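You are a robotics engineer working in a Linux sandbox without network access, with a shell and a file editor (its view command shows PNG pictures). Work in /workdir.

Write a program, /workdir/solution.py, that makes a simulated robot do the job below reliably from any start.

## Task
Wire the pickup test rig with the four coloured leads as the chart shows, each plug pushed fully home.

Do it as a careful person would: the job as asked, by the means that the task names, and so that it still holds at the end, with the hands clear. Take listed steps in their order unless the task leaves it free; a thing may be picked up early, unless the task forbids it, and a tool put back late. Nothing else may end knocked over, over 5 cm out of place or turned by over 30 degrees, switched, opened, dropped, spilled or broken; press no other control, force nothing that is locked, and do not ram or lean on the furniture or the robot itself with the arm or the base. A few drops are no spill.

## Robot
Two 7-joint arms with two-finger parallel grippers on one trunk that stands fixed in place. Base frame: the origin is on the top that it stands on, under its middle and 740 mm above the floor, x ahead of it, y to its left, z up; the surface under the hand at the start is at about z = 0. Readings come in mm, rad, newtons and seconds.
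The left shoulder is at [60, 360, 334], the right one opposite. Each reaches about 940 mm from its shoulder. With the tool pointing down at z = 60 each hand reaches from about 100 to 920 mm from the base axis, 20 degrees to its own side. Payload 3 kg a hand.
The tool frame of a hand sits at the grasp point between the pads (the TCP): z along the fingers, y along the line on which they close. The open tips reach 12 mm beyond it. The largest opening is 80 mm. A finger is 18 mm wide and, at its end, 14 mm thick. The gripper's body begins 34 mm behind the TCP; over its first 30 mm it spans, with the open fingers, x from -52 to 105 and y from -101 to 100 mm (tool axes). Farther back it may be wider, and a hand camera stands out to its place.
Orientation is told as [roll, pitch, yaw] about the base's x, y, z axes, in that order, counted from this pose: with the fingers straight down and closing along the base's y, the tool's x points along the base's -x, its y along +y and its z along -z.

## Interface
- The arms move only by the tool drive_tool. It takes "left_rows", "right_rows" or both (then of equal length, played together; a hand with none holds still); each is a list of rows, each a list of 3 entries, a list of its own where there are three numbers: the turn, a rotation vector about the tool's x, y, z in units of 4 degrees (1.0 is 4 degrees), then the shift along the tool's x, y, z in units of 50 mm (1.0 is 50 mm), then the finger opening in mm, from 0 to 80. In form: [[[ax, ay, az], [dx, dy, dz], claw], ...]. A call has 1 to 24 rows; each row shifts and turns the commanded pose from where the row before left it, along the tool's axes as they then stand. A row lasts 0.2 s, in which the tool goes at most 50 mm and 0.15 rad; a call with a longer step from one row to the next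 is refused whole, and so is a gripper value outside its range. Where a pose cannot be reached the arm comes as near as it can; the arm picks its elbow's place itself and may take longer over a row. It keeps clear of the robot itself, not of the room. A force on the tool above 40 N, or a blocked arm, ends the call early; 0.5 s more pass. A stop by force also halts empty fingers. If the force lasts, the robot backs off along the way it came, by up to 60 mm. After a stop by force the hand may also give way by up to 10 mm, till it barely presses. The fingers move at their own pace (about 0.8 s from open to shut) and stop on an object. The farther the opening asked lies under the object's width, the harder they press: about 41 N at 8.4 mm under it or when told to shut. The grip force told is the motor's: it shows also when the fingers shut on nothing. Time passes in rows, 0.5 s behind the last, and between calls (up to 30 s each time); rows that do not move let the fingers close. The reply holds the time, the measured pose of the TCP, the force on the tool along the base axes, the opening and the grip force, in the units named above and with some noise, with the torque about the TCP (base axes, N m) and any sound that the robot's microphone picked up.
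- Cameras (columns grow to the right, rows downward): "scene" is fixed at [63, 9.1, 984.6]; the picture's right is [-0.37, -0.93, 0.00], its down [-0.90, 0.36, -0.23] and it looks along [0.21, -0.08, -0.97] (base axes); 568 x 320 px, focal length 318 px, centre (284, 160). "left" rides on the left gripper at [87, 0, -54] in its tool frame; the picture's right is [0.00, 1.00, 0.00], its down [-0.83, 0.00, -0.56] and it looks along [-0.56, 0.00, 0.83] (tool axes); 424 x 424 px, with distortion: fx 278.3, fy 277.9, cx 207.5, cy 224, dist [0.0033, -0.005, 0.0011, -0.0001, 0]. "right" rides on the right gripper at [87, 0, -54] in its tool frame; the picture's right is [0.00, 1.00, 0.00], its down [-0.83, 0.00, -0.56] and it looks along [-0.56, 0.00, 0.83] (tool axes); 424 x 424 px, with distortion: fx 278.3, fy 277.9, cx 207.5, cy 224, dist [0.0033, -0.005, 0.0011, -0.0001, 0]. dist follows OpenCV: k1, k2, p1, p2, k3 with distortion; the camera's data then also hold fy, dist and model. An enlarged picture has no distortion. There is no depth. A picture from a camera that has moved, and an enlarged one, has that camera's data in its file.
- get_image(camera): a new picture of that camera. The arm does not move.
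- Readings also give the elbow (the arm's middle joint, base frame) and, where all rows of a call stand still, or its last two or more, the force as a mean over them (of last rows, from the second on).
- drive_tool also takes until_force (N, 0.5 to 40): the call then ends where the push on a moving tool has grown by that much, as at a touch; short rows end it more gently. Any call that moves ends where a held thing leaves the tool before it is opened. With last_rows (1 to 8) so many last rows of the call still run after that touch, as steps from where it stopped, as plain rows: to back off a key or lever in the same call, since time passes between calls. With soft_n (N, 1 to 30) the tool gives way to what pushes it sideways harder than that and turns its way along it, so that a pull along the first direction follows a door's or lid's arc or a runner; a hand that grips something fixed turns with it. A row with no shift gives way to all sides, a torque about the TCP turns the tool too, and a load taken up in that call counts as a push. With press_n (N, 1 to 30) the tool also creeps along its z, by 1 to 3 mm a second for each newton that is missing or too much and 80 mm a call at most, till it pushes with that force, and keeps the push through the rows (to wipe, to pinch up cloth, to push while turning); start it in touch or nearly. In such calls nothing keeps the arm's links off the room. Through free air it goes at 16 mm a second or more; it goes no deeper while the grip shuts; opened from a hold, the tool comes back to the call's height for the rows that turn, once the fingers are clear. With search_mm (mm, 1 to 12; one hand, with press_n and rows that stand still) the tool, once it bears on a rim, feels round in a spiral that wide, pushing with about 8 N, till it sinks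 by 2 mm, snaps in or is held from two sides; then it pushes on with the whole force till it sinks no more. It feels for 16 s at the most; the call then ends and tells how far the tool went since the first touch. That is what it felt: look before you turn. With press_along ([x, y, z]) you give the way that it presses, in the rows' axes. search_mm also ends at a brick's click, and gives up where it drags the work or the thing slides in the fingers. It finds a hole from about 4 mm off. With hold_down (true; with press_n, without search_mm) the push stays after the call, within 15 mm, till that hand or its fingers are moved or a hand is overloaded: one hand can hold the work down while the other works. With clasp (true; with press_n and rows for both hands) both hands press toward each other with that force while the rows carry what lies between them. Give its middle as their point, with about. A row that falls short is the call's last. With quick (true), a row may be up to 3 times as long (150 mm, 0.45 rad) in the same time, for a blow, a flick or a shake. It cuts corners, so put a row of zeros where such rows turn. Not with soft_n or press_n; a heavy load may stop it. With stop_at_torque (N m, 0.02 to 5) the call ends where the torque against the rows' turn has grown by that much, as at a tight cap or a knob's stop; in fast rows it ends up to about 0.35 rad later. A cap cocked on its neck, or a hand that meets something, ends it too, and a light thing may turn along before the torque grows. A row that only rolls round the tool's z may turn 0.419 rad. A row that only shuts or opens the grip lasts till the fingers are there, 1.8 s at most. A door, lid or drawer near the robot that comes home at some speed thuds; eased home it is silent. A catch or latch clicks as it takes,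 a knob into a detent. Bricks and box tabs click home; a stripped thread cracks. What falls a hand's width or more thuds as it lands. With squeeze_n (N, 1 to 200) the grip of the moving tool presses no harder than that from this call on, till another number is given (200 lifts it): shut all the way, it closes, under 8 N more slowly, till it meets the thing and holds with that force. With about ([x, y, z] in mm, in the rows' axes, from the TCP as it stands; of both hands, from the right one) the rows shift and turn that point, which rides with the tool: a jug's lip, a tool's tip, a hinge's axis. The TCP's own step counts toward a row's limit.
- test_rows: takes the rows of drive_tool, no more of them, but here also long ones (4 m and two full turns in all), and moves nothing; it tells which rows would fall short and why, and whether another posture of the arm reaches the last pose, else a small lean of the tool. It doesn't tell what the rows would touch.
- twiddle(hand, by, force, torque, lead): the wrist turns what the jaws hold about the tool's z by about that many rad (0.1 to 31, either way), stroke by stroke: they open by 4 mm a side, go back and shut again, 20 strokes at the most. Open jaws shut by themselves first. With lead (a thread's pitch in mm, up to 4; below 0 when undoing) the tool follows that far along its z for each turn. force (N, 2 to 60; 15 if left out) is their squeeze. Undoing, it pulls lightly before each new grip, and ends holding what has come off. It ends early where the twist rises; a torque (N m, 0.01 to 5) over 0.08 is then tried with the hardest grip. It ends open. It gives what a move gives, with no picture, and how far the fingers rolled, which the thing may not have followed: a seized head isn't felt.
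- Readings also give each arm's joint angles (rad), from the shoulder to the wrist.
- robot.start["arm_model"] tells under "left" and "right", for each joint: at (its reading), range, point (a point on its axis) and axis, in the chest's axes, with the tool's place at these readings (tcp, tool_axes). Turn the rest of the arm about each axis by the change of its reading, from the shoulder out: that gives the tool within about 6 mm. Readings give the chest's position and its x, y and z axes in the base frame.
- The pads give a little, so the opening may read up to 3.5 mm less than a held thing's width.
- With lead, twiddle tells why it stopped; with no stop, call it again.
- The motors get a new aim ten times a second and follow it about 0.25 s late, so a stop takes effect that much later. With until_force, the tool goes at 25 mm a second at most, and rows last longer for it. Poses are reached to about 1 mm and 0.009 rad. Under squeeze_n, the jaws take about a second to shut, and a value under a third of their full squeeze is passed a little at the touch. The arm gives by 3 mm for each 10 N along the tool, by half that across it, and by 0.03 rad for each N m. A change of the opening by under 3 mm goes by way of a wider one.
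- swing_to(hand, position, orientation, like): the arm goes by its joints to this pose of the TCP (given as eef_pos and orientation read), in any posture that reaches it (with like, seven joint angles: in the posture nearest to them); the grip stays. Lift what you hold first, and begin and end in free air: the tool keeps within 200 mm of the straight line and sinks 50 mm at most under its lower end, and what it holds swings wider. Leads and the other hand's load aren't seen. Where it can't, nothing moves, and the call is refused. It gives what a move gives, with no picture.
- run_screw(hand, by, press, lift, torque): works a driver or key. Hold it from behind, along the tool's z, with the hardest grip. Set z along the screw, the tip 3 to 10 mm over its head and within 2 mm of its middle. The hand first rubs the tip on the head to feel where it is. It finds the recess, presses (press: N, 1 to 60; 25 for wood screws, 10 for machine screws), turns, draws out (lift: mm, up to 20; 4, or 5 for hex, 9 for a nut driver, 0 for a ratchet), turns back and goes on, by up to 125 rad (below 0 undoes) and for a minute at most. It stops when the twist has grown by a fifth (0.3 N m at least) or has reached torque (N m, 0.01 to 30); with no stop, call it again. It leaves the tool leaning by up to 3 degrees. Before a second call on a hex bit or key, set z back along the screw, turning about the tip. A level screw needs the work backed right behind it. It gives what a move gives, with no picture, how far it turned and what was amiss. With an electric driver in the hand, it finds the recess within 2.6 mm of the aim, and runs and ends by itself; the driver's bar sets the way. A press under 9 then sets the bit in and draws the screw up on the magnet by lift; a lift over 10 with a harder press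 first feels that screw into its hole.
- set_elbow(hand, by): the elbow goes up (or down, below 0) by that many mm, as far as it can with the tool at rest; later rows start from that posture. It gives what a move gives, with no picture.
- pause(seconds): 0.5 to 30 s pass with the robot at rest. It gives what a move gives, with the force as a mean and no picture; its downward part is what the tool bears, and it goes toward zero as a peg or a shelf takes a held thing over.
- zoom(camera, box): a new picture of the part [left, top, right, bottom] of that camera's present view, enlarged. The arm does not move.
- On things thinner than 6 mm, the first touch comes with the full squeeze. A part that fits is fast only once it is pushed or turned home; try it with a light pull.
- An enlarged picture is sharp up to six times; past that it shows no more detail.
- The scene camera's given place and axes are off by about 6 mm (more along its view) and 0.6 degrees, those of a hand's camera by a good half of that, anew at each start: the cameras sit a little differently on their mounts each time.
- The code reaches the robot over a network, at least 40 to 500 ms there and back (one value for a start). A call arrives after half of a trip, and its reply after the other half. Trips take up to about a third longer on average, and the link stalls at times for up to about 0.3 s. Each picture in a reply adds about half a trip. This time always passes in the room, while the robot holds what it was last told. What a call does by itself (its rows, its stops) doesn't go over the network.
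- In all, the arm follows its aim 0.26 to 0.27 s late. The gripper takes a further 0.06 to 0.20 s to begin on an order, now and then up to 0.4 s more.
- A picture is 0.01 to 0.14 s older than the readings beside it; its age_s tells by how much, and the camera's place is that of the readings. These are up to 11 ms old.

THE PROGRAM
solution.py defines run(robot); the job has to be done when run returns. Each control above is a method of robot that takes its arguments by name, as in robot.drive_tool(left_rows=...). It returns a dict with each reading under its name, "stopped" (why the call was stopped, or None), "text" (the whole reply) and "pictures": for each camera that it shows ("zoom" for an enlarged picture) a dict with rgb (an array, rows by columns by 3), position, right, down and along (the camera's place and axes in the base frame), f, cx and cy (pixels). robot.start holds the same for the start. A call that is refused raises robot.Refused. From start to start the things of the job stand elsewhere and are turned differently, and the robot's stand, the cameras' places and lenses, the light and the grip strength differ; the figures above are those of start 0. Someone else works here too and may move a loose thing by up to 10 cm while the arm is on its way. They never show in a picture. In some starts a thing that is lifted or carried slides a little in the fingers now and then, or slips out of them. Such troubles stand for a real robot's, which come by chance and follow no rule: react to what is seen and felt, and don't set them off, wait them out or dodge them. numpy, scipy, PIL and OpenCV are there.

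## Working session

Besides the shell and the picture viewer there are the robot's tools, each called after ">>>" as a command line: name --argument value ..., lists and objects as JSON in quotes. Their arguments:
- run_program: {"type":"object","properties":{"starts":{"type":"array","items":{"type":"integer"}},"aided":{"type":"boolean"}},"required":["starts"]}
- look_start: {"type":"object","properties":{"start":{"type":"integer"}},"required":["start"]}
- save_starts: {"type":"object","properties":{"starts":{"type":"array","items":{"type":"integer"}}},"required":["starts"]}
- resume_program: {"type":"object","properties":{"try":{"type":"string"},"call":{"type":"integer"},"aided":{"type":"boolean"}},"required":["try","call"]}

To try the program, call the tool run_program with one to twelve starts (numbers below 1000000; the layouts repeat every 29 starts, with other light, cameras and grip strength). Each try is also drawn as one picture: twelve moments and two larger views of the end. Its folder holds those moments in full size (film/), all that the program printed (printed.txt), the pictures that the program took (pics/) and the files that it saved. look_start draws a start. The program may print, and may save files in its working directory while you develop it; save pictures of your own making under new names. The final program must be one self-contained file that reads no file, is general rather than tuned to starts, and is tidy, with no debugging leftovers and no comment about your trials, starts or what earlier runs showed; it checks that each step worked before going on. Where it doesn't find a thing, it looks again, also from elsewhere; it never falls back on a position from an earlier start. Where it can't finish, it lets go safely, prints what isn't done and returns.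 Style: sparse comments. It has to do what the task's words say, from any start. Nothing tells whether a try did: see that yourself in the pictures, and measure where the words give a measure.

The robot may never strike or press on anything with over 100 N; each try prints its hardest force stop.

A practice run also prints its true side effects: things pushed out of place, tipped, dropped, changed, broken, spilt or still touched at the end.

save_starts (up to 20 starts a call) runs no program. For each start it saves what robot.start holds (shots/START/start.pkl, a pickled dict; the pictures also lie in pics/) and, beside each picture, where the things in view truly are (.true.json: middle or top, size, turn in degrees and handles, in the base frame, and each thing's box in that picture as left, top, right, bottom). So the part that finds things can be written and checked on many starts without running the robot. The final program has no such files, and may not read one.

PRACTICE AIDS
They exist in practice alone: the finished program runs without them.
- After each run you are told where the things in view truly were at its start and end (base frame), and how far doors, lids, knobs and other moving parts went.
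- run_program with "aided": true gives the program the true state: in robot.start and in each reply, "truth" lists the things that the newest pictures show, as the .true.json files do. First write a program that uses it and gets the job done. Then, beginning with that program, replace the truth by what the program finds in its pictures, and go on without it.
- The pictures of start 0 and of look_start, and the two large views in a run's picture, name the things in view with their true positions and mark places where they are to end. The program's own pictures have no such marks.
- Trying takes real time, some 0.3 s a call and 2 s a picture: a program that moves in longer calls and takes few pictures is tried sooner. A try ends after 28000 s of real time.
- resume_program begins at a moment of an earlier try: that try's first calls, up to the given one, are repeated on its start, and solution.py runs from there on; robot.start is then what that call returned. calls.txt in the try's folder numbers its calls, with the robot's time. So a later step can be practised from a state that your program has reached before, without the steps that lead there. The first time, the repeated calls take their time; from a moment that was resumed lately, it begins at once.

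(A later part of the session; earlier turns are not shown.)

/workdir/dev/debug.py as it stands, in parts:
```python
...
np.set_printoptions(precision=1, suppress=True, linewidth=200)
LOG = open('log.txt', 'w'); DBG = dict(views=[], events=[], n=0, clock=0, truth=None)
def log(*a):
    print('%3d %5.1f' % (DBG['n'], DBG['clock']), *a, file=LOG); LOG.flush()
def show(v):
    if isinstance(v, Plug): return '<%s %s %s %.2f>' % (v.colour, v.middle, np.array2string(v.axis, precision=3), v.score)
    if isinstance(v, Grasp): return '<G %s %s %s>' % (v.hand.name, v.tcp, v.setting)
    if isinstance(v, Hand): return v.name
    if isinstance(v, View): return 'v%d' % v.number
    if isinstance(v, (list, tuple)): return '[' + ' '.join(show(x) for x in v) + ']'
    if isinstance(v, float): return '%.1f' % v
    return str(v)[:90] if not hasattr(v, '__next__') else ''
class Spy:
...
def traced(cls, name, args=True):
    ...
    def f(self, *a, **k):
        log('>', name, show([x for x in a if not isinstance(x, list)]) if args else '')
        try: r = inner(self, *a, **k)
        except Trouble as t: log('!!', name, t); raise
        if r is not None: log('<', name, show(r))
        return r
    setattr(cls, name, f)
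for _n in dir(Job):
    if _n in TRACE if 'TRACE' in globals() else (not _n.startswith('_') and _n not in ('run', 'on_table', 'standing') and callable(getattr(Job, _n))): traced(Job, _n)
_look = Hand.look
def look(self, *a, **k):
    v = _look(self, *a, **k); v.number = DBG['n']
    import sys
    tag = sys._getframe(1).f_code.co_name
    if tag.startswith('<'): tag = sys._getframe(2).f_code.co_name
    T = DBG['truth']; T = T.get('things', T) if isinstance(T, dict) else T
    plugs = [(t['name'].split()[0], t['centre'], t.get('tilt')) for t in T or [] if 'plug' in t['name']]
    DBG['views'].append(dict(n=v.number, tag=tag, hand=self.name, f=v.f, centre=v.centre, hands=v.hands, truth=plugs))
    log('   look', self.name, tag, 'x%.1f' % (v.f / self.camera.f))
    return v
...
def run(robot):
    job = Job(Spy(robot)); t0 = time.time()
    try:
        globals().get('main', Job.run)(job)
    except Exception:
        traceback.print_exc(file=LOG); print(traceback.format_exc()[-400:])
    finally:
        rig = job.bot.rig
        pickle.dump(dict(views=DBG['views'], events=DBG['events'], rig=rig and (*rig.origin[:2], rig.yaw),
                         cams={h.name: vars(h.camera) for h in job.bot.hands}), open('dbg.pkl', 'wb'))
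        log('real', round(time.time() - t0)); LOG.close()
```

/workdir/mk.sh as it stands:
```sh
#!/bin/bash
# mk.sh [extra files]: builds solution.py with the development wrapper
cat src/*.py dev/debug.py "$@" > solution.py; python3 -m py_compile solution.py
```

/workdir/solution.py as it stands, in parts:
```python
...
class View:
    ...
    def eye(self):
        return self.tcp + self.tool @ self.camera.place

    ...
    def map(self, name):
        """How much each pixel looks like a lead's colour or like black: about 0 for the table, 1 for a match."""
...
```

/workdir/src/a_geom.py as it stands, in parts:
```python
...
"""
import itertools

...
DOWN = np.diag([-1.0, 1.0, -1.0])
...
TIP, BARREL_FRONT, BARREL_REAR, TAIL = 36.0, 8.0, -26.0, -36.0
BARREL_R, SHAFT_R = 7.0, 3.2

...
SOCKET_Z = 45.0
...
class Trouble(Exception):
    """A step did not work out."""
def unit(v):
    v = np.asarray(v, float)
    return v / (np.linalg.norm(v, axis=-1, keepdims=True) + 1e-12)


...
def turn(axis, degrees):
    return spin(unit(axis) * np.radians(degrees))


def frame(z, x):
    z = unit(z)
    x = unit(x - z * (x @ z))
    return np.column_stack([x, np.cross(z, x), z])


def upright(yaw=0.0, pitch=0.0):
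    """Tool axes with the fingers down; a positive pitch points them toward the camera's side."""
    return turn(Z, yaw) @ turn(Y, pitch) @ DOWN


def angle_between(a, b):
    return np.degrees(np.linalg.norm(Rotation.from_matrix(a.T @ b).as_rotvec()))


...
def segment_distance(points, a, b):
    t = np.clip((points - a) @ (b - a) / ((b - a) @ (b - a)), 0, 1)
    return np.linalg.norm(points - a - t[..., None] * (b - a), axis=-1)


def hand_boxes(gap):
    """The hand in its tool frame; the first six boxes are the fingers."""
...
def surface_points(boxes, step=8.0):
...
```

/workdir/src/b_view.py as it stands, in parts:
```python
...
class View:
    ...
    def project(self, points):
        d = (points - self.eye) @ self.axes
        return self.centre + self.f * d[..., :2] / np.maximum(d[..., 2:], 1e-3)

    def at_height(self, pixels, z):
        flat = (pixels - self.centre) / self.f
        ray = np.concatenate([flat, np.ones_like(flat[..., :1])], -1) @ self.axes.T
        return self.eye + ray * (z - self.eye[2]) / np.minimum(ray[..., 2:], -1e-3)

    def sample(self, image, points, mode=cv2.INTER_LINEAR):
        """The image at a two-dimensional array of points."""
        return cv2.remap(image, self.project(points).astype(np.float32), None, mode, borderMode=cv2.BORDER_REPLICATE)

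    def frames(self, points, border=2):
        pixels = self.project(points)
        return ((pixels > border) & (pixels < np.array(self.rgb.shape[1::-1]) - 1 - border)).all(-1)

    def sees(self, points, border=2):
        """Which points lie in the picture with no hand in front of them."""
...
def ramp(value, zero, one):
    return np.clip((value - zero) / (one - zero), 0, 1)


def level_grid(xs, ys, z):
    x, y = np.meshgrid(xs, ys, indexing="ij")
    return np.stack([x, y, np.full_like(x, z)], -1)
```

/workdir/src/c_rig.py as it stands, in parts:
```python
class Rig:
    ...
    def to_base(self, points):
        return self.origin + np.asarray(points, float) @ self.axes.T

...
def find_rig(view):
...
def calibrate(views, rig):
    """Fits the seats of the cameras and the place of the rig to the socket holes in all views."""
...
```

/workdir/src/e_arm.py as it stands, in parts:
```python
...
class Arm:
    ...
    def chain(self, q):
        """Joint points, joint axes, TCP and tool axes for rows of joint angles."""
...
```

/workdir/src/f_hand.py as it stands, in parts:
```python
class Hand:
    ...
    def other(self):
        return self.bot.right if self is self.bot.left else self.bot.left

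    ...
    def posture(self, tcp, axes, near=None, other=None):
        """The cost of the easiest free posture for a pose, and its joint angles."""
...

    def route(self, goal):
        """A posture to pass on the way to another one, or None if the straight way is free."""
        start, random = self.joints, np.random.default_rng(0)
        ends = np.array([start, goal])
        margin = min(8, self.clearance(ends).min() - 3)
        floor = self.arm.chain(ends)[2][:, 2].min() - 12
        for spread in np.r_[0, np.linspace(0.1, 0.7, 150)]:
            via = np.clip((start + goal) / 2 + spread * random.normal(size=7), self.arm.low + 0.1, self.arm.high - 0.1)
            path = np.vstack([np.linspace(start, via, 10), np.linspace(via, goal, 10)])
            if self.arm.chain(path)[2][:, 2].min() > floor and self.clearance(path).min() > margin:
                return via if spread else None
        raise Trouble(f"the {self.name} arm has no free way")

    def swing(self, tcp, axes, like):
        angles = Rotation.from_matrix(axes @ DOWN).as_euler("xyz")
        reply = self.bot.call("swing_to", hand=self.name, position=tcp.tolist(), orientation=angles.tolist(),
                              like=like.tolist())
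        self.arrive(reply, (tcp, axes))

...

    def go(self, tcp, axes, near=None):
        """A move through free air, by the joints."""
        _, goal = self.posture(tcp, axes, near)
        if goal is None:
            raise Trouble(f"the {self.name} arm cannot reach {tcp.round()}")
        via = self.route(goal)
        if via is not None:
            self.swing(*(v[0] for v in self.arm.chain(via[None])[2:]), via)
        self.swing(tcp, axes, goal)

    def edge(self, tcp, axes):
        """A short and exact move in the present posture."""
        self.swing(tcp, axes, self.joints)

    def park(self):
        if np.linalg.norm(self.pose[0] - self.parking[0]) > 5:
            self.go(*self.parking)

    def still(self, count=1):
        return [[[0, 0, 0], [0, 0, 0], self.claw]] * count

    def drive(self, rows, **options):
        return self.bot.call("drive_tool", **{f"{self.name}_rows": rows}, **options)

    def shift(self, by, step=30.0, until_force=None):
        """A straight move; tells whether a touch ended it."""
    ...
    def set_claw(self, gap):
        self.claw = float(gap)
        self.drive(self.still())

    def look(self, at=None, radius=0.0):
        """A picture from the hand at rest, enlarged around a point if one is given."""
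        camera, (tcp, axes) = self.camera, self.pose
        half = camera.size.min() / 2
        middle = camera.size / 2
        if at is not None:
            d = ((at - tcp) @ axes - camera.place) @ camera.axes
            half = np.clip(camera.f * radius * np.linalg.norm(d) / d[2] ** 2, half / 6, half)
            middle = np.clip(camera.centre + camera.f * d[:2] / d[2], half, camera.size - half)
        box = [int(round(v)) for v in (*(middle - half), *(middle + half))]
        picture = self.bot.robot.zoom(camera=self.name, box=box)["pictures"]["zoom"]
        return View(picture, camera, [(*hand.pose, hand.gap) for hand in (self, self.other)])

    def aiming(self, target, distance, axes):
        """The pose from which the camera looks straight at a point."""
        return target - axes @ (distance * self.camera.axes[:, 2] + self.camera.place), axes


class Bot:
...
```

```bash
cd /workdir && python3 -c "
import PIL; print(PIL.__version__)
from PIL import ImageFont, features
print(features.check('freetype2')); print(ImageFont.load_default(size=30))
import cv2; print(cv2.__version__)"
cat > src/d_plug.py <<'E'


class Plug:
    def __init__(self, colour, middle, axis, score=0.0):
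        self.colour, self.middle, self.axis, self.score = colour, middle, unit(axis), score

    def at(self, along):
        return self.middle + along * self.axis

    def distance(self, points):
        return np.minimum(segment_distance(points, self.at(TAIL + 4), self.at(BARREL_FRONT - 4)) - BARREL_R,
                          segment_distance(points, self.at(0), self.at(TIP - SHAFT_R)) - SHAFT_R)

    def same_as(self, other):
        return np.linalg.norm(self.at(BARREL_MIDDLE) - other.at(BARREL_MIDDLE)) < 11

    def in_base(self, tcp, axes):
        return Plug(self.colour, tcp + axes @ self.middle, axes @ self.axis, self.score)

    def in_fingers(self, tcp, axes):
        """The plug in the frame of a tool whose shut fingers have centred it."""
        return Plug(self.colour, (self.middle - tcp) @ axes * [1, 0, 1], self.axis @ axes * [1, 0, 1], self.score)


def outline_probes(blur):
    """Pairs of points just in and outside the barrel's outline, in the axes of probe_points."""
    inner, outer = [], []
    for d, side in itertools.product((0.5 * blur, 1.5 * blur), (-1, 1)):
        for along in np.linspace(BARREL_REAR + 2, BARREL_FRONT - 2, 7):
            inner.append([along, side * (BARREL_R - d), 0, 0])
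            outer.append([along, side * (BARREL_R + d), 0, 0])
        for end, way in ((BARREL_FRONT, 1), (BARREL_REAR, -1)):
            for across in (4.2, 5.4):
                rim = way * np.sqrt(BARREL_R ** 2 - across ** 2)
                inner.append([end, side * across, rim, -way * d])
                outer.append([end, side * across, rim, way * d])
    return np.array(inner), np.array(outer)


BODY_PROBES = np.array([[s, n, 0, 0] for s in np.linspace(-22, 4, 6) for n in (-4, 0, 4)])
TAIL_PROBES = np.array([[s, n, 0, 0] for s in (-30, -32, -34) for n in (-1.3, 1.3)])
SHAFT_PROBES = np.array([[s, n, 0, 0] for s in (16, 22, 28, 33) for n in (-1.3, 1.3)])


def probe_points(view, middles, axes, probes):
    """Probes count along the axis, across it, toward the end's rim, and along the axis as the picture shows it."""
    sight = unit(middles - view.eye)
    across = unit(np.cross(axes, sight))
    flat, depth = np.cross(sight, across), np.cross(across, axes)
    rim = depth * np.sign((depth * flat).sum(-1, keepdims=True))
    return middles[:, None] + probes @ np.stack([axes, across, rim, flat], 1)


def probes_seen(view, plug, probes):
    slant = plug.axis @ unit(plug.middle - view.eye)
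    beyond = probes[:, 0] - BARREL_FRONT if slant > 0 else BARREL_REAR - probes[:, 0]
    behind_barrel = (beyond > 0) & (beyond * np.sqrt(1 - slant ** 2) < BARREL_R * abs(slant) + 1)
    return view.sees(probe_points(view, plug.middle[None], plug.axis[None], probes)) & ~behind_barrel


def plug_scores(view, near, middles, axes, blur):
    """How well plugs at these poses near another one fit the view (about 1 at best), and how much of it shows."""
    groups = [*outline_probes(blur), BODY_PROBES, TAIL_PROBES, SHAFT_PROBES]
    cuts = np.cumsum([len(group) for group in groups])[:-1]
    points = probe_points(view, middles, axes, np.vstack(groups))
    values, black = (np.split(view.sample(view.map(name), points), cuts, 1) for name in (near.colour, "black"))
    seen = np.split(probes_seen(view, near, np.vstack(groups)), cuts, 1)
    ground = np.median(values[1], 1, keepdims=True)
    terms = [(0.55, np.clip(values[0] - values[1], -1, 1), seen[0] & seen[1]),
             (0.2, 2 * ramp(values[2] - ground, 0, 0.8) - 1, seen[2]),
             (0.2, black[3] - ramp(values[3], 0, 1), seen[3]), (0.05, 1 - 2 * black[4], seen[4])]
    return (sum(weight * (value * shown).mean(1) for weight, value, shown in terms),
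            sum(weight * shown.mean() for weight, _, shown in terms))


def refine(plug, views, shifts, tilts, rounds=6, blur=2.0):
    """The best fit near a pose; the rows of shifts (mm) and tilts (rad) span the freedom that it has."""
    random = np.random.default_rng(0)
    shifts, tilts = np.reshape(shifts, (-1, 3)), np.reshape(tilts, (-1, 3))
    start = plug
    mean = np.zeros(len(shifts) + len(tilts))
    spread = np.eye(len(mean))

    def poses(x):
        return start.middle + x[:, :len(shifts)] @ shifts, unit(start.axis + x[:, len(shifts):] @ tilts)

    for width in np.geomspace(blur, 0.8, rounds):
        x = random.multivariate_normal(mean, spread, 300)
        total = sum(plug_scores(view, plug, *poses(x), width)[0] for view in views)
        best = x[np.argsort(0.004 * (x ** 2).sum(1) - total)[:25]]
        mean, spread = best.mean(0), 1.5 * np.cov(best.T) + 1e-4 * np.eye(len(mean))
        plug = Plug(plug.colour, *(v[0] for v in poses(mean[None])))
    fits = [plug_scores(view, plug, plug.middle[None], plug.axis[None], 1.6) for view in views]
    plug.score = sum(fit[0] for fit, _ in fits) / max(sum(shown for _, shown in fits), 0.7)
    return plug


def refine_freely(plug, views, mm):
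    side = unit(np.cross(Z, plug.axis))
    return refine(plug, views, mm * np.eye(3), mm / 35 * np.array([side, np.cross(plug.axis, side)]), 7)


def rough_scores(view, colour, middles, axes):
    inside = [[s, n, 0, 0] for s in (-23, -9, 5) for n in (-3.5, 3.5)]
    outside = [[s, side * n, 0, 0] for s, n in ((-21, 10), (-9, 10), (3, 10), (-30, 5), (12, 5)) for side in (-1, 1)]
    points = probe_points(view, middles, axes, np.array(inside + outside + [[-30, 0, 0, 0], [-33, 0, 0, 0]], float))
    values, black = view.sample(view.map(colour), points), view.sample(view.map("black"), points[:, -2:])
    ground = np.median(values[:, 6:16], 1, keepdims=True)
    values = ramp(values - np.minimum(ground, 0.3), 0, 0.8)
    return 0.75 * (values[:, :6].mean(1) - values[:, 6:16].mean(1)) + 0.25 * black.mean(1)


def lying_plugs(view, colour, allowed):
    """What looks like plugs of one colour on the table, best first."""
    grid = level_grid(np.arange(0.0, 640, 1.5), np.arange(-520.0, 420, 1.5), BARREL_R)
    disc = cv2.getStructuringElement(cv2.MORPH_ELLIPSE, (7, 7)).astype(np.float32)
    filled = cv2.filter2D(np.maximum(view.sample(view.map(colour), grid), -0.5), -1, disc / disc.sum())
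    bumps = cv2.morphologyEx(filled, cv2.MORPH_TOPHAT, np.ones((27, 27))) * (filled > 0.3) * view.frames(grid)
    seeds, bumps = grid[::2, ::2][bumps[::2, ::2] > 0.6], bumps[::2, ::2][bumps[::2, ::2] > 0.6]
    seeds = seeds[allowed(seeds)][np.argsort(-bumps[allowed(seeds)])[:2500]]
    if not len(seeds):
        return []
    bearings = np.radians(np.arange(0, 360, 12))
    axes = np.tile(np.column_stack([np.cos(bearings), np.sin(bearings), 0 * bearings]), (len(seeds), 1))
    barrels = np.repeat(seeds, len(bearings), 0)
    middles = barrels - axes * BARREL_MIDDLE
    scores = np.concatenate([rough_scores(view, colour, middles[i:i + 6000], axes[i:i + 6000])
                             for i in range(0, len(axes), 6000)])
    found = []
    for _ in range(6):
        k = scores.argmax()
        if scores[k] < 0.35:
            break
        rough, side = Plug(colour, middles[k], axes[k]), np.cross(Z, axes[k])
        scores[rough.distance(barrels) < 3] = 0
        plug = refine(rough, [view], [2.5 * axes[k], 1.5 * side], 0.1 * side, 4)
        if plug.score > 0.4 and not any(plug.same_as(other) for other in found):
            found.append(plug)
    return sorted(found, key=lambda plug: -plug.score)


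def place_in_depth(plug, view, views):
    """Slides and tilts a plug along the lines of sight of one view till it fits all of them."""
    heights = np.array(list(itertools.product(np.arange(4.0, 130, 3), repeat=2)))
    rear, front = (view.at_height(view.project(plug.at(along)), z[:, None])
                   for along, z in zip((BARREL_REAR, BARREL_FRONT), heights.T))
    fits = abs(np.linalg.norm(front - rear, axis=1) / (BARREL_FRONT - BARREL_REAR) - 1) < 0.2
    axes = unit(front - rear)[fits]
    middles = (front + rear)[fits] / 2 - BARREL_MIDDLE * axes
    total = sum(rough_scores(other, plug.colour, middles, axes) * other.frames(middles) for other in views)
    k = (total + 0.25 * (abs(heights[fits] - BARREL_R).max(1) < 1)).argmax()
    return Plug(plug.colour, middles[k], axes[k], total[k] / len(views))
E
sed -i 's/^BARREL_R, SHAFT_R = 7.0, 3.2/BARREL_MIDDLE, BARREL_R, SHAFT_R = -9.0, 7.0, 3.2/; s/^import itertools/import functools\nimport itertools/' src/a_geom.py
cat > src/g_grasp.py <<'E'


@functools.lru_cache(None)
def hand_points(opening):
    boxes = hand_boxes(opening)
    return surface_points(boxes[:6], 4.0), surface_points(boxes[6:9], 9.0)


class Grasp:
    """A tool pose from above on a loose plug. With way 1 the camera is on the side of the tip."""

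    def __init__(self, plug, rig, along, opening, way, skew, roll, lean):
        self.plug, self.along, self.opening = plug, along, float(opening)
        self.hand = self.joints = None
        slope = np.degrees(np.arcsin(way * plug.axis[2]))
        lean += slope - np.clip(slope, -12, 12)
        self.axes = turn(Z, skew) @ frame(-Z, way * plug.axis) @ turn(X, roll) @ turn(Y, lean)
        held = plug.at(along)
        floor = SOCKET_Z if rig.distance(held * [1, 1, 0] + 20 * Z) < 0 else 0.0
        tips = np.array([[x, y, 11.8] for x in (-7, 7) for y in (-opening / 2 - 14, opening / 2 + 14)])
        self.depth = max(3.0, ((tips @ self.axes[2]).min() + held[2] - floor - 1.0) / self.axes[2, 2])
        self.tcp = held - self.depth * self.axes[:, 2]

    def clearance(self, rig, others):
        fingers, body = (self.tcp + points @ self.axes.T for points in hand_points(self.opening))
        points = np.vstack([fingers, body])
        above = rig.distance(points[points[:, 2] < 70])
        gaps = [above.min(initial=50) - 1.5, body[:, 2].min() - 16, self.plug.distance(fingers).min() + 1,
                4 * (10 - self.depth)]
        return min(gaps + [other.distance(points).min() for other in others])

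    def clutter(self, view, colours):
        """How much of the ground under the fingertips is covered by leads."""
        under = np.array([[[x, side * (self.opening / 2 + y), 9] for x in range(-9, 10, 3) for y in range(-2, 16, 3)]
                          for side in (-1, 1)]) @ self.axes.T + self.tcp
        return max(ramp(view.sample(view.map(colour), under), 0.3, 0.8).mean() for colour in colours)


def shaft_settings():
    options = itertools.product((20, 14), (0, -12, 12, -24, 24), (0, -4, 4, -8, 8), (0, 10, -10))
    return [(abs(skew) / 10 + abs(roll) / 5 + abs(lean) / 10 + (opening < 20), (24, opening, 1, skew, roll, lean))
            for opening, skew, roll, lean in options]


def barrel_settings():
    options = itertools.product((-9, -20), (26, 20), (1, -1), (0, -20, 20), (0, -6, 6, -12, 12), (0, -15, 15, 30))
    return [(abs(skew) / 10 + abs(roll) / 6 + abs(lean) / 15 + (opening < 26) + (along < -9),
             (along, opening, way, skew, roll, lean)) for along, opening, way, skew, roll, lean in options]


def plan_grasp(plug, settings, hands, others, view, colours):
    """The cheapest grasp that one of the hands can reach without touching anything else, or None."""
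    rig = hands[0].bot.rig
    others = [other for other in others if np.linalg.norm(other.middle - plug.middle) < 190]
    options = []
    for cost, setting in settings:
        grasp = Grasp(plug, rig, *setting)
        gap = grasp.clearance(rig, others)
        if gap > 0.8:
            options.append((cost + max(0, 4 - gap) + 20 * grasp.clutter(view, colours), grasp))
    best, bound = None, np.inf
    for cost, grasp in sorted(options, key=lambda option: option[0])[:40]:
        for hand in hands:
            if cost + 0.5 < bound:
                strain, joints = hand.posture(grasp.tcp, grasp.axes)
                total = cost + strain + (0.25 * (joints[6] + 0.8) ** 2 if joints is not None else 0)
                if total < bound:
                    best, bound = grasp, total
                    grasp.hand, grasp.joints, grasp.cost = hand, joints, total
    return best
E
cat > src/h_job.py <<'E'


WIRING = {"white": (7, 6), "yellow": (1, 5), "blue": (3, 2), "red": (0, 4)}
BARREL_TILT = 23.0
HOME_Z = 51.0


class Job:
    def __init__(self, robot):
        self.bot = Bot(robot)
        self.wiring = WIRING
        self.seated = {}

    @property
    def rig(self):
        return self.bot.rig

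    def survey(self):
        bot = self.bot
        for hand in bot.hands:
            hand.claw = 80.0
            hand.shift(np.array([-20, 0, max(10, 380 - hand.pose[0][2])]), 45)
            hand.park()
        views = []
        for hand in bot.hands:
            side = hand.side
            for x, y in ((400, -60 + 70 * side), (400, -60), (470, -60), (330, -60)):
                hand.go(np.array([x, y, 300.0]), upright(0, 34))
                view = hand.look()
                table = view.sample(view.rgb, level_grid(np.arange(140.0, 320, 2), np.arange(y - 150.0, y + 150, 2), 0))
                hand.camera.grey = np.median(table.reshape(-1, 3), 0)
                bot.rig = find_rig(view)
                if self.rig:
                    break
            else:
                raise Trouble("the rig was not found")
            views.append(view)
            if side > 0:
                hand.go(self.rig.to_base([-30, 0, 360]), upright(0, -18))
                hand.look()
                for y in (-130, 130):
                    hand.look(self.rig.to_base([190, y, 130]), 170)
            for along, yaw, pitch, distance in ((-40, 35, 25, 175), (50, -40, -5, 190), (0, -110, 15, 170)):
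                target = self.rig.to_base([0, along + 30 * side, SOCKET_Z])
                hand.go(*hand.aiming(target, distance, upright(yaw * side, pitch)))
                views.append(hand.look(target, 105))
            hand.park()
            views += [hand.look(self.rig.to_base([0, along, SOCKET_Z]), 110) for along in (-110, 130)]
        bot.rig = calibrate(views, self.rig)
        if not self.rig:
            raise Trouble("the sockets were not seen well enough")

    def standing(self):
        return [Plug(colour, self.rig.sockets[k] * [1, 1, 0] + HOME_Z * Z, -Z) for k, colour in self.seated.items()]

    def anchor(self, colour):
        """Where the cable leaves the seated plug of a lead, or None."""
        return next((plug.at(TAIL) for plug in self.standing() if plug.colour == colour), None)

    def plugs_in(self, view, colour):
        balls = [hand.arm.balls(hand.joints[None])[0, :5] - [0, 0, 0, 15] for hand in self.bot.hands]
        balls += [[*plug.at(BARREL_MIDDLE), 18]] for plug in self.standing() if plug.colour == colour] if 0 else []
E
python3 - <<'E'
p='/workdir/src/h_job.py'; s=open(p).read()
s=s[:s.index("    def plugs_in")]+'''    def plugs_in(self, view, colour):
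        """Candidates in one view, leaving out the seated plugs and the arms' bases."""
        balls = np.vstack([hand.arm.balls(hand.joints[None])[0, :5] - [0, 0, 0, 15] for hand in self.bot.hands]
                          + [[*plug.at(BARREL_MIDDLE), 16] for plug in self.standing()])

        def allowed(points):
            sight = unit(points - view.eye)
            aside = np.linalg.norm(np.cross(sight[:, None], balls[:, :3] - view.eye), axis=-1)
            nearer = sight @ (balls[:, :3] - view.eye).T < np.linalg.norm(points - view.eye, axis=-1, keepdims=True)
            return ~((aside < balls[:, 3]) & nearer).any(1)

        return lying_plugs(view, colour, allowed) if self.loose(colour) else []

    def loose(self, colour):
        return 2 - list(self.seated.values()).count(colour)

    def neighbours(self, plug, view):
        """The other plugs that a view shows, and the seated ones."""
        found = [other for colour in self.wiring for other in self.plugs_in(view, colour) if other.score > 0.55]
        line = [plug.at(BARREL_MIDDLE), view.at_height(view.project(plug.at(BARREL_MIDDLE)), BARREL_R) - 0.01 * Z]
        return [other for other in found if segment_distance(other.at(BARREL_MIDDLE), *line) > 11] + self.standing()

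    def find(self, colour):
        """The loose plugs of a lead as the parked hands see them, each with its enlarged views."""
        hands = self.bot.hands
        wide = [hand.look(self.rig.to_base([-140, 40 * hand.side, 0]), 230) for hand in hands]
        guesses = [place_in_depth(plug, view, wide) for view in wide for plug in self.plugs_in(view, colour)]
        found, tried = [], self.standing()
        for guess in sorted(guesses, key=lambda plug: -plug.score)[:8]:
            if len(found) < self.loose(colour) and not any(guess.same_as(other) for other in tried):
                views = [hand.look(guess.middle, 50) for hand in hands]
                plug = refine_freely(guess, views, 2.5)
                if plug.score > 0.5 and not any(plug.same_as(other) for other, _ in found):
                    found.append((plug, views))
                tried += [guess, plug]
        return found, wide

    def pick(self, grasp, settings, far_views):
        """Looks again from close by, grips the plug and tells how it lies in the fingers."""
        hand, plug = grasp.hand, grasp.plug
        hand.go(grasp.tcp + 105 * Z, grasp.axes, grasp.joints)
        view = hand.look(plug.middle, 75)
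        if refine(plug, [view], 2 * np.eye(3)[:2], 0.05 * np.cross(Z, plug.axis)).score < 0.4:
            raise Trouble("the plug is not where it was seen")
        plug = refine_freely(plug, [view, view] + far_views, 1.5)
        plug = refine(plug, [view], np.eye(3)[:2], 0.03 * np.cross(Z, plug.axis), 4, 1.3)
        grasp = plan_grasp(plug, settings, [hand], self.neighbours(plug, view), view, self.wiring)
        if not grasp:
            raise Trouble("there is no room for the fingers")
        hand.set_claw(grasp.opening)
        if angle_between(grasp.axes, hand.aim[1]) > 5:
            hand.go(grasp.tcp + 90 * Z, grasp.axes, grasp.joints)
        hand.swing(grasp.tcp + 17 * Z, grasp.axes, grasp.joints)
        if hand.shift(-17 * Z, 4, until_force=4):
            hand.shift(0.8 * Z)
        if hand.pose[0][2] > grasp.tcp[2] + 10 - grasp.depth:
            raise Trouble("the fingers came down on something")
        hand.set_claw(0)
        if not (hand.holds_shaft() if grasp.along > BARREL_FRONT else hand.holds_barrel()):
            hand.set_claw(grasp.opening)
            raise Trouble("the fingers did not close on the plug")
        return plug.in_fingers(*hand.pose)

    def lift(self, hand, height, anchor):
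        tcp = hand.aim[0]
        slack = 0 if anchor is None else 30 * unit((anchor - tcp) * [1, 1, 0]) * (np.linalg.norm(anchor - tcp) > 220)
        hand.shift(20 * Z, 10)
        hand.shift(max(height - tcp[2] - 20, 10) * Z + slack)

    def relocate(self, hand, held, anchor):
        """Lays a plug down farther out in the open."""
        tcp, axes = hand.aim
        spot = np.array([self.rig.origin[0] - 135, np.clip(tcp[1], -150, 60), 0])
        way = (spot - tcp) * [1, 1, 0]
        hand.shift((28 if self.rig.distance(tcp) > 25 or tcp[2] < 30 else 15) * Z, 10)
        hand.shift(unit(way) * np.clip(np.linalg.norm(way), 40, 100), 15)
        hand.put_down()

    def see_held(self, hand, held, views):
        """Corrects where a plug lies in the fingers, which it may have slid in."""
        tcp, axes = hand.pose
        plug, across = held.in_base(tcp, axes), axes @ np.cross(Y, held.axis)
        fits = [refine(plug, views, mm * np.array([plug.axis, across]), mm / 30 * across, 7, blur)
                for mm, blur in ((1.5, 1.6), (5, 3))]
        best = fits[1] if fits[1].score > fits[0].score + 0.08 else fits[0]
        return best.in_fingers(tcp, axes) if best.score > 0.4 else held

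    def station(self, giver, held, toward, anchor):
        """Where to hand a plug over: easy for both arms and within the cable's reach."""
        side, options = giver.side, []
        for back, y, (lean, yaw, roll) in itertools.product(
                (130, 170), range(-250, 101, 50), ((15, 30, 15), (15, 30, 30), (30, 0, 30), (45, -30, 30))):
            pose = (np.array([self.rig.origin[0] - back, y, 190.0]),
                    turn(Z, yaw * side) @ turn(Y, roll) @ upright(-90 * side, -lean))
            cost = abs(y - toward) / 120 + max(0, 260 - pose[0][0]) / 80
            if anchor is not None:
                span = np.linalg.norm(held.in_base(*pose).at(TAIL - 50) - anchor - 50 * Z)
                cost += (max(0, span - 190) / 35) ** 2
            options.append((cost, pose))
        best, bound = None, np.inf
        for cost, pose in sorted(options, key=lambda option: option[0]):
            if cost + 0.7 > bound:
                break
            strain, joints = giver.posture(*pose)
            if cost + strain < bound:
                goal, axes = barrel_pose(held.in_base(*pose), pose[1])
                cost += strain + giver.other.posture(goal - 70 * axes[:, 2], axes, other=joints)[0]
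                if cost < bound:
                    best, bound = pose, cost
        if best is None:
            raise Trouble("there is no place to hand the plug over")
        return best

    def hand_over(self, giver, held, toward, anchor):
        taker = giver.other
        giver.go(*self.station(giver, held, toward, anchor), tether=anchor)
        if not giver.holds_shaft():
            raise Trouble("the plug slipped out")
        plug = held.in_base(*giver.pose)
        views = [hand.look(plug.at(BARREL_MIDDLE), 45) for hand in (giver, taker)]
        goal, axes = barrel_pose(plug, giver.pose[1])
        taker.go(goal - 70 * axes[:, 2], axes)
        taker.set_claw(32)
        views.append(taker.look(plug.at(BARREL_MIDDLE), 45))
        held = self.see_held(giver, held, views)
        goal, axes = barrel_pose(held.in_base(*giver.pose), giver.pose[1])
        taker.edge(goal - 30 * axes[:, 2], axes)
        taker.edge(goal, axes)
        taker.set_claw(0)
        if not taker.holds_barrel():
            taker.set_claw(32)
            taker.shift(-70 * axes[:, 2])
            raise Trouble("the plug was not handed over")
        held = held.in_base(*giver.pose).in_fingers(*taker.pose)
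        giver.set_claw(30)
        giver.shift(-50 * giver.aim[1][:, 2], 25)
        giver.park()
        return held

    def insert(self, hand, held, k, anchor):
        socket = self.rig.sockets[k]

        def over(height):
            axes = upright(self.rig.yaw, np.degrees(np.arctan2(-held.axis[0], held.axis[2])))
            return socket + height * Z - axes @ held.at(TIP), axes

        def depth():
            return socket[2] - held.in_base(*hand.pose).at(TIP)[2]

        hand.go(*over(100), tether=anchor)
        if not hand.holds_barrel():
            raise Trouble("the plug slipped out")
        views = [h.look(held.in_base(*hand.pose).middle, 45) for h in (hand, hand.other)]
        held = self.see_held(hand, held, views[:1])
        hand.edge(*over(40))
        hand.edge(*over(6))
        down = (-Z @ hand.aim[1]).tolist()
        hand.shift(-20 * Z, 4, until_force=5)
        if depth() < 6:
            hand.drive(hand.still(10), press_n=18, search_mm=7, press_along=down)
        for force in (22, 26, 30):
            before = depth()
            if before > 6:
                hand.drive(hand.still(10), press_n=force, press_along=down)
            if depth() - before < 1.5:
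                break
        hand.aim = hand.pose
        if depth() < 25:
            raise Trouble("the plug did not go in")
        hand.shift(0.3 * Z)
        hand.set_claw(22)
        self.seated[k] = held.colour
        hand.shift(-35 * hand.aim[1][:, 2], 18)
        hand.shift(np.array([-30, 0, 130]))
        hand.park()

    def wire(self, colour):
        """Puts one plug of a lead into its socket, or moves it to where it can be taken."""
        found, wide = self.find(colour)
        if not found:
            raise Trouble(f"no {colour} plug was found")
        anchor = self.anchor(colour)
        for settings in (shaft_settings(), barrel_settings()):
            options = []
            for plug, views in found:
                view = min(wide, key=lambda view: np.linalg.norm(view.eye - plug.middle))
                grasp = plan_grasp(plug, settings, self.bot.hands, self.neighbours(plug, view), view, self.wiring)
                if grasp:
                    options.append((grasp.cost + self.awkward(plug, found), grasp, views))
            if options:
                break
        else:
            raise Trouble(f"no {colour} plug can be gripped")
        _, grasp, views = min(options, key=lambda option: option[0])
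        giver = grasp.hand
        held = self.pick(grasp, settings, views)
        if grasp.along < BARREL_FRONT:
            return self.relocate(giver, held, anchor)
        free = [k for k in self.wiring[colour] if k not in self.seated]
        k = max(free, key=lambda k: abs(self.rig.sockets[k][1] - grasp.tcp[1]))
        self.lift(giver, 125, anchor)
        held = self.hand_over(giver, held, (grasp.tcp[1] + self.rig.sockets[k][1]) / 2, anchor)
        self.insert(giver.other, held, k, anchor)

    def awkward(self, plug, found):
        """Favours the plug that lies nearer to the boxes, so that the easier one is left."""
        return min(self.rig.distance(plug.middle), 90) / 30

    def recover(self):
        """Lays down what the hands hold and parks them."""
        for hand in sorted(self.bot.hands, key=lambda hand: hand.claw == 0 and hand.gap > 2):
            hand.aim = hand.pose
            if hand.claw == 0 and hand.gap > 2:
                tcp, axes = hand.aim
                hand.shift(max(170 - tcp[2], 10) * Z)
                spot = np.array([self.rig.origin[0] - 125, np.clip(tcp[1], -170, 60), 120])
                hand.go(spot, upright(0 if hand.holds_barrel() else -90 * hand.side))
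                hand.put_down()
            elif hand.pose[0][2] < 150:
                hand.shift((150 - hand.pose[0][2]) * Z)
            hand.park()

    def run(self):
        self.survey()
        failures = dict.fromkeys(self.wiring, 0)
        for _ in range(16):
            open_leads = [colour for colour in self.wiring if self.loose(colour) and failures[colour] < 3]
            if not open_leads:
                break
            colour = min(open_leads, key=lambda colour: failures[colour] // 2)
            try:
                self.wire(colour)
            except Trouble:
                failures[colour] += 1
            self.recover()
        print("seated", len(self.seated), "failures", list(failures.values()))


def barrel_pose(plug, holder_axes):
    """The tool pose that takes a barrel from behind while another hand holds the shaft."""
    return plug.at(-18), frame(turn(holder_axes[:, 1], -BARREL_TILT) @ plug.axis, holder_axes[:, 2])


def run(robot):
    Job(robot).run()
'''
open(p,'w').write(s)
p='/workdir/src/f_hand.py'; s=open(p).read()
s=s.replace('''    def route(self, goal):''','''    def route(self, goal, tether):''').replace('''        floor = self.arm.chain(ends)[2][:, 2].min() - 12
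''','''        tcps = self.arm.chain(ends)[2]
        floor = min(tcps[:, 2].min() - 12, 290)
        leash = np.inf if tether is None else max(np.linalg.norm(tcps - tether, axis=1).max() + 15, 250)
''').replace('''            if self.arm.chain(path)[2][:, 2].min() > floor and self.clearance(path).min() > margin:
''','''            tcps = self.arm.chain(path)[2]
            held_back = tether is not None and np.linalg.norm(tcps - tether, axis=1).max() > leash
            if tcps[:, 2].min() > floor and not held_back and self.clearance(path).min() > margin:
''').replace("near=None):\n        \"\"\"A move through","near=None, tether=None):\n        \"\"\"A move through").replace("self.route(goal)","self.route(goal, tether)")
s=s.replace('''    def look(self''','''    def holds_shaft(self):
        return 3.2 < self.gap < 7.2

    def holds_barrel(self):
        return 10.5 < self.gap < 15

    def put_down(self):
        """Lowers the hand till it or its load touches, lets go and rises."""
        height = self.aim[0][2]
        if height > 90:
            self.shift((90 - height) * Z)
        self.shift((12 - self.aim[0][2]) * Z, 5, until_force=3)
        self.set_claw(self.gap + 10)
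        self.shift(110 * Z)

    def look(self''')
open(p,'w').write(s)
p='/workdir/dev/debug.py'; s=open(p).read()
s=s.replace("(v.hand.name, v.tcp, v.setting)","(v.hand.name, v.tcp, (v.along, v.opening, np.array(Rotation.from_matrix(v.axes@DOWN).as_euler('xyz',True)), round(float(v.cost),1)))")
s=s.replace("('run', 'on_table', 'standing')","('run', 'standing', 'loose', 'anchor', 'plugs_in', 'neighbours', 'awkward', 'rig', 'station')")
s=s.replace("plugs = [(t['name'].split()[0], t['centre'], t.get('tilt')) for t in T or [] if 'plug' in t['name']]","plugs = [(t['name'].split()[0], t['centre'], t.get('tilt')) for t in T or [] if 'plug' in t['name']]; DBG['plugs'] = plugs")
s=s.replace("""        if r is not None: log('<', name, show(r))
""","""        if r is not None: log('<', name, show(r))
        if name == 'see_held':
            DBG['events'].append(('held', a[0].name, a[0].pose, vars(a[1]), [v.number for v in a[2]], vars(r)))
            for p in (a[1], r):
                p = p.in_base(*a[0].pose); T = [t for t in DBG['plugs'] if t[0] == p.colour]
                if T: t = min(T, key=lambda t: np.linalg.norm(t[1] - p.middle)); log('      vs truth', (p.middle - t[1]) @ a[0].pose[1], 'tilt %.1f true' % np.degrees(np.arccos(-p.axis[2])), t[2])
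        if name == 'find': log('      truth', [t[1:] for t in DBG['plugs'] if t[0] == a[0]])
""")
s=s.replace("_look = Hand.look","""_plan = plan_grasp
def plan_grasp(*a):
    t = time.process_time(); g = _plan(*a); log('   plan', show(a[0]), show(g), '%.1fs' % (time.process_time() - t)); return g
_look = Hand.look""")
s=s.replace("hands=v.hands, truth=plugs)","hands=v.hands, truth=plugs, seated=dict(JOB[0].seated))").replace("    job = Job(Spy(robot)); t0","    job = Job(Spy(robot)); JOB.append(job); t0").replace("LOG = open","JOB = []; LOG = open")
open(p,'w').write(s)
E
cat > dev/m4.py <<'E'
def main(job):
    job.survey(); log('rig', job.rig.origin, job.rig.yaw)
    for colour in job.wiring:
        found, wide = job.find(colour); out=[]
        for plug, views in found:
            view = min(wide, key=lambda view: np.linalg.norm(view.eye - plug.middle))
            for st in (shaft_settings(), barrel_settings()):
                g = plan_grasp(plug, st, job.bot.hands, job.neighbours(plug, view), view, job.wiring)
                if g: break
            DBG['events'].append(('plug', vars(plug)))
            out.append('-' if not g else g.hand.name[0]+('s' if g.along>0 else 'B')+'%.0f'%g.cost)
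        print(colour[0], *out, end=' | ')
E
./mk.sh dev/m4.py
```

```text
12.3.0
True
<PIL.ImageFont.FreeTypeFont object at 0x7f4697b4d7f0>
4.12.0
```

>>> run_program --starts '[16,21,26,7]' --aided true

```text
start 16: the program ran to its end; ended at 75 s after 54 calls; force stops 0; side effects: none; picture: runs/014_start16/film.png
truly, at the start (base frame, mm): red patch lead middle [264.0, 74.0, 5.0]; red jack plug middle [176.0, -34.0, 7.0], turned -27.0 degrees; red jack plug middle [214.0, -50.0, 7.0], turned -34.0 degrees; yellow patch lead middle [301.0, 125.0, 4.0]; yellow jack plug middle [319.0, -11.0, 7.0], turned -170.0 degrees; yellow jack plug middle [358.0, 1.0, 7.0], turned -162.0 degrees; blue patch lead middle [217.0, -427.0, 3.0]; blue jack plug middle [213.0, -290.0, 7.0], turned -16.0 degrees; blue jack plug middle [253.0, -294.0, 7.0], turned -28.0 degrees; white patch lead middle [288.0, -323.0, 3.0]; white jack plug middle [321.0, -189.0, 7.0], turned -35.0 degrees; white jack plug middle [355.0, -210.0, 7.0], turned 153.0 degrees; wiring chart middle [626.0, -144.0, 133.0], turned -89.0 degrees
truly, at the end (base frame, mm): red patch lead middle [264.0, 74.0, 5.0]; red jack plug middle [176.0, -34.0, 7.0], turned -27.0 degrees; red jack plug middle [214.0, -50.0, 7.0], turned -34.0 degrees; yellow patch lead middle [301.0, 125.0, 4.0]; yellow jack plug middle [319.0, -11.0, 7.0], turned -170.0 degrees; yellow jack plug middle [358.0, 1.0, 7.0], turned -162.0 degrees; blue patch lead middle [217.0, -427.0, 3.0]; blue jack plug middle [213.0, -290.0, 7.0], turned -16.0 degrees; blue jack plug middle [253.0, -294.0, 7.0], turned -28.0 degrees; white patch lead middle [288.0, -323.0, 3.0]; white jack plug middle [321.0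, -189.0, 7.0], turned -35.0 degrees; white jack plug middle [355.0, -210.0, 7.0], turned 153.0 degrees
w ls2 - | y rs2 - | b ls2 ls0 | r rs6 rs2 |

start 21: the program ran to its end; ended at 71 s after 56 calls; force stops 0; side effects: none; picture: runs/014_start21/film.png
truly, at the start (base frame, mm): red patch lead middle [209.0, 125.0, 3.0]; red jack plug middle [219.0, -12.0, 7.0], turned -160.0 degrees; red jack plug middle [258.0, -3.0, 7.0], turned -10.0 degrees; yellow patch lead middle [326.0, 117.0, 3.0]; yellow jack plug middle [314.0, -19.0, 7.0], turned -170.0 degrees; yellow jack plug middle [354.0, -17.0, 7.0], turned -164.0 degrees; blue patch lead middle [297.0, -320.0, 3.0]; blue jack plug middle [211.0, -209.0, 7.0], turned 22.0 degrees; blue jack plug middle [257.0, -193.0, 7.0], turned -44.0 degrees; white patch lead middle [348.0, -267.0, 4.0]; white jack plug middle [312.0, -138.0, 7.0], turned -161.0 degrees; white jack plug middle [357.0, -127.0, 7.0], turned -175.0 degrees; wiring chart middle [604.0, -63.0, 133.0], turned -93.0 degrees; pickup cover middle [385.0, 355.0, 17.0], turned -90.0 degrees
truly, at the end (base frame, mm): red patch lead middle [209.0, 125.0, 3.0]; red jack plug middle [219.0, -12.0, 7.0], turned -160.0 degrees; red jack plug middle [258.0, -3.0, 7.0], turned -10.0 degrees; yellow patch lead middle [326.0, 117.0, 3.0]; yellow jack plug middle [314.0, -19.0, 7.0], turned -170.0 degrees; yellow jack plug middle [354.0, -17.0, 7.0], turned -164.0 degrees; blue patch lead middle [297.0, -320.0, 3.0]; blue jack plug middle [211.0, -209.0, 7.0], turned 22.0 degrees; blue jack plug middle [257.0, -193.0, 7.0], turned -44.0 degrees; white patch lead middle [348.0, -267.0, 4.0]; white jack plug middle [312.0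, -138.0, 7.0], turned -161.0 degrees; white jack plug middle [357.0, -127.0, 7.0], turned -175.0 degrees
w ls0 - | y - rs3 | b ls0 ls0 | r rs1 rs1 |

start 26: the program ran to its end; ended at 14 s after 6 calls; force stops 0; side effects: none; picture: runs/014_start26/film.png
truly, at the start (base frame, mm): red patch lead middle [257.0, 53.0, 3.0]; red jack plug middle [214.0, -77.0, 7.0], turned 177.0 degrees; red jack plug middle [253.0, -83.0, 7.0], turned -120.0 degrees; yellow patch lead middle [285.0, 107.0, 5.0]; yellow jack plug middle [338.0, -20.0, 7.0], turned -155.0 degrees; yellow jack plug middle [357.0, -6.0, 7.0], turned -156.0 degrees; blue patch lead middle [245.0, -342.0, 3.0]; blue jack plug middle [217.0, -207.0, 7.0], turned -5.0 degrees; blue jack plug middle [257.0, -205.0, 7.0], turned -11.0 degrees; white patch lead middle [337.0, -357.0, 3.0]; white jack plug middle [306.0, -224.0, 7.0], turned -3.0 degrees; white jack plug middle [346.0, -221.0, 7.0], turned -3.0 degrees; wiring chart middle [616.0, -95.0, 133.0], turned -95.0 degrees
truly, at the end (base frame, mm): red patch lead middle [257.0, 53.0, 3.0]; red jack plug middle [214.0, -77.0, 7.0], turned 177.0 degrees; red jack plug middle [253.0, -83.0, 7.0], turned -120.0 degrees; yellow patch lead middle [285.0, 107.0, 5.0]; yellow jack plug middle [338.0, -20.0, 7.0], turned -155.0 degrees; yellow jack plug middle [357.0, -6.0, 7.0], turned -156.0 degrees; blue patch lead middle [245.0, -342.0, 3.0]; blue jack plug middle [217.0, -207.0, 7.0], turned -5.0 degrees; blue jack plug middle [257.0, -205.0, 7.0], turned -11.0 degrees; white patch lead middle [337.0, -357.0, 3.0]; white jack plug middle [306.0, -224.0, 7.0], turned -3.0 degrees; white jack plug middle [346.0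, -221.0, 7.0], turned -3.0 degrees; wiring chart middle [616.0, -95.0, 133.0], turned -95.0 degrees; silver slug middle [315.0, 260.0, 16.0], turned -90.0 degrees; silver slug middle [280.0, 260.0, 16.0], turned -90.0 degrees; silver slug middle [315.0, 290.0, 16.0], turned -90.0 degrees
: r = inner(self, *a, **k)
             ~~~~~^^^^^^^^^^^^^^^
  File "solution.py", line 796, in survey
    hand.go(self.rig.to_base([-30, 0, 360]), upright(0, -18))
    ~~~~~~~^^^^^^^^^^^^^^^^^^^^^^^^^^^^^^^^^^^^^^^^^^^^^^^^^^
  File "solution.py", line 604, in go
    raise Trouble(f"the {self.name} arm cannot reach {tcp.round()}")
<run_path>.Trouble: the left arm cannot reach [ 384. -122.  360.]

start 7: the program ran to its end; ended at 81 s after 60 calls; force stops 0; side effects: none; picture: runs/014_start7/film.png
truly, at the start (base frame, mm): red patch lead middle [63.0, 94.0, 3.0]; red jack plug middle [110.0, -35.0, 7.0], turned -145.0 degrees; red jack plug middle [145.0, -16.0, 7.0], turned 5.0 degrees; yellow patch lead middle [198.0, 126.0, 3.0]; yellow jack plug middle [257.0, 3.0, 7.0], turned -139.0 degrees; yellow jack plug middle [290.0, 25.0, 7.0], turned -133.0 degrees; blue patch lead middle [194.0, -340.0, 3.0]; blue jack plug middle [176.0, -204.0, 7.0], turned -9.0 degrees; blue jack plug middle [216.0, -204.0, 7.0], turned -15.0 degrees; white patch lead middle [268.0, -308.0, 3.0]; white jack plug middle [264.0, -171.0, 7.0], turned -14.0 degrees; white jack plug middle [304.0, -176.0, 7.0], turned -14.0 degrees; wiring chart middle [547.0, -165.0, 133.0], turned -95.0 degrees
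truly, at the end (base frame, mm): red patch lead middle [63.0, 94.0, 3.0]; red jack plug middle [110.0, -35.0, 7.0], turned -145.0 degrees; red jack plug middle [145.0, -16.0, 7.0], turned 5.0 degrees; yellow patch lead middle [198.0, 126.0, 3.0]; yellow jack plug middle [257.0, 3.0, 7.0], turned -139.0 degrees; yellow jack plug middle [290.0, 25.0, 7.0], turned -133.0 degrees; blue patch lead middle [194.0, -340.0, 3.0]; blue jack plug middle [176.0, -204.0, 7.0], turned -9.0 degrees; blue jack plug middle [216.0, -204.0, 7.0], turned -15.0 degrees; white patch lead middle [268.0, -308.0, 3.0]; white jack plug middle [264.0, -171.0, 7.0], turned -14.0 degrees; white jack plug middle [304.0, -176.0, 7.0], turned -14.0 degrees
w ls0 - | y ls7 rs1 | b ls0 ls0 | r ls2 ls3 |
```

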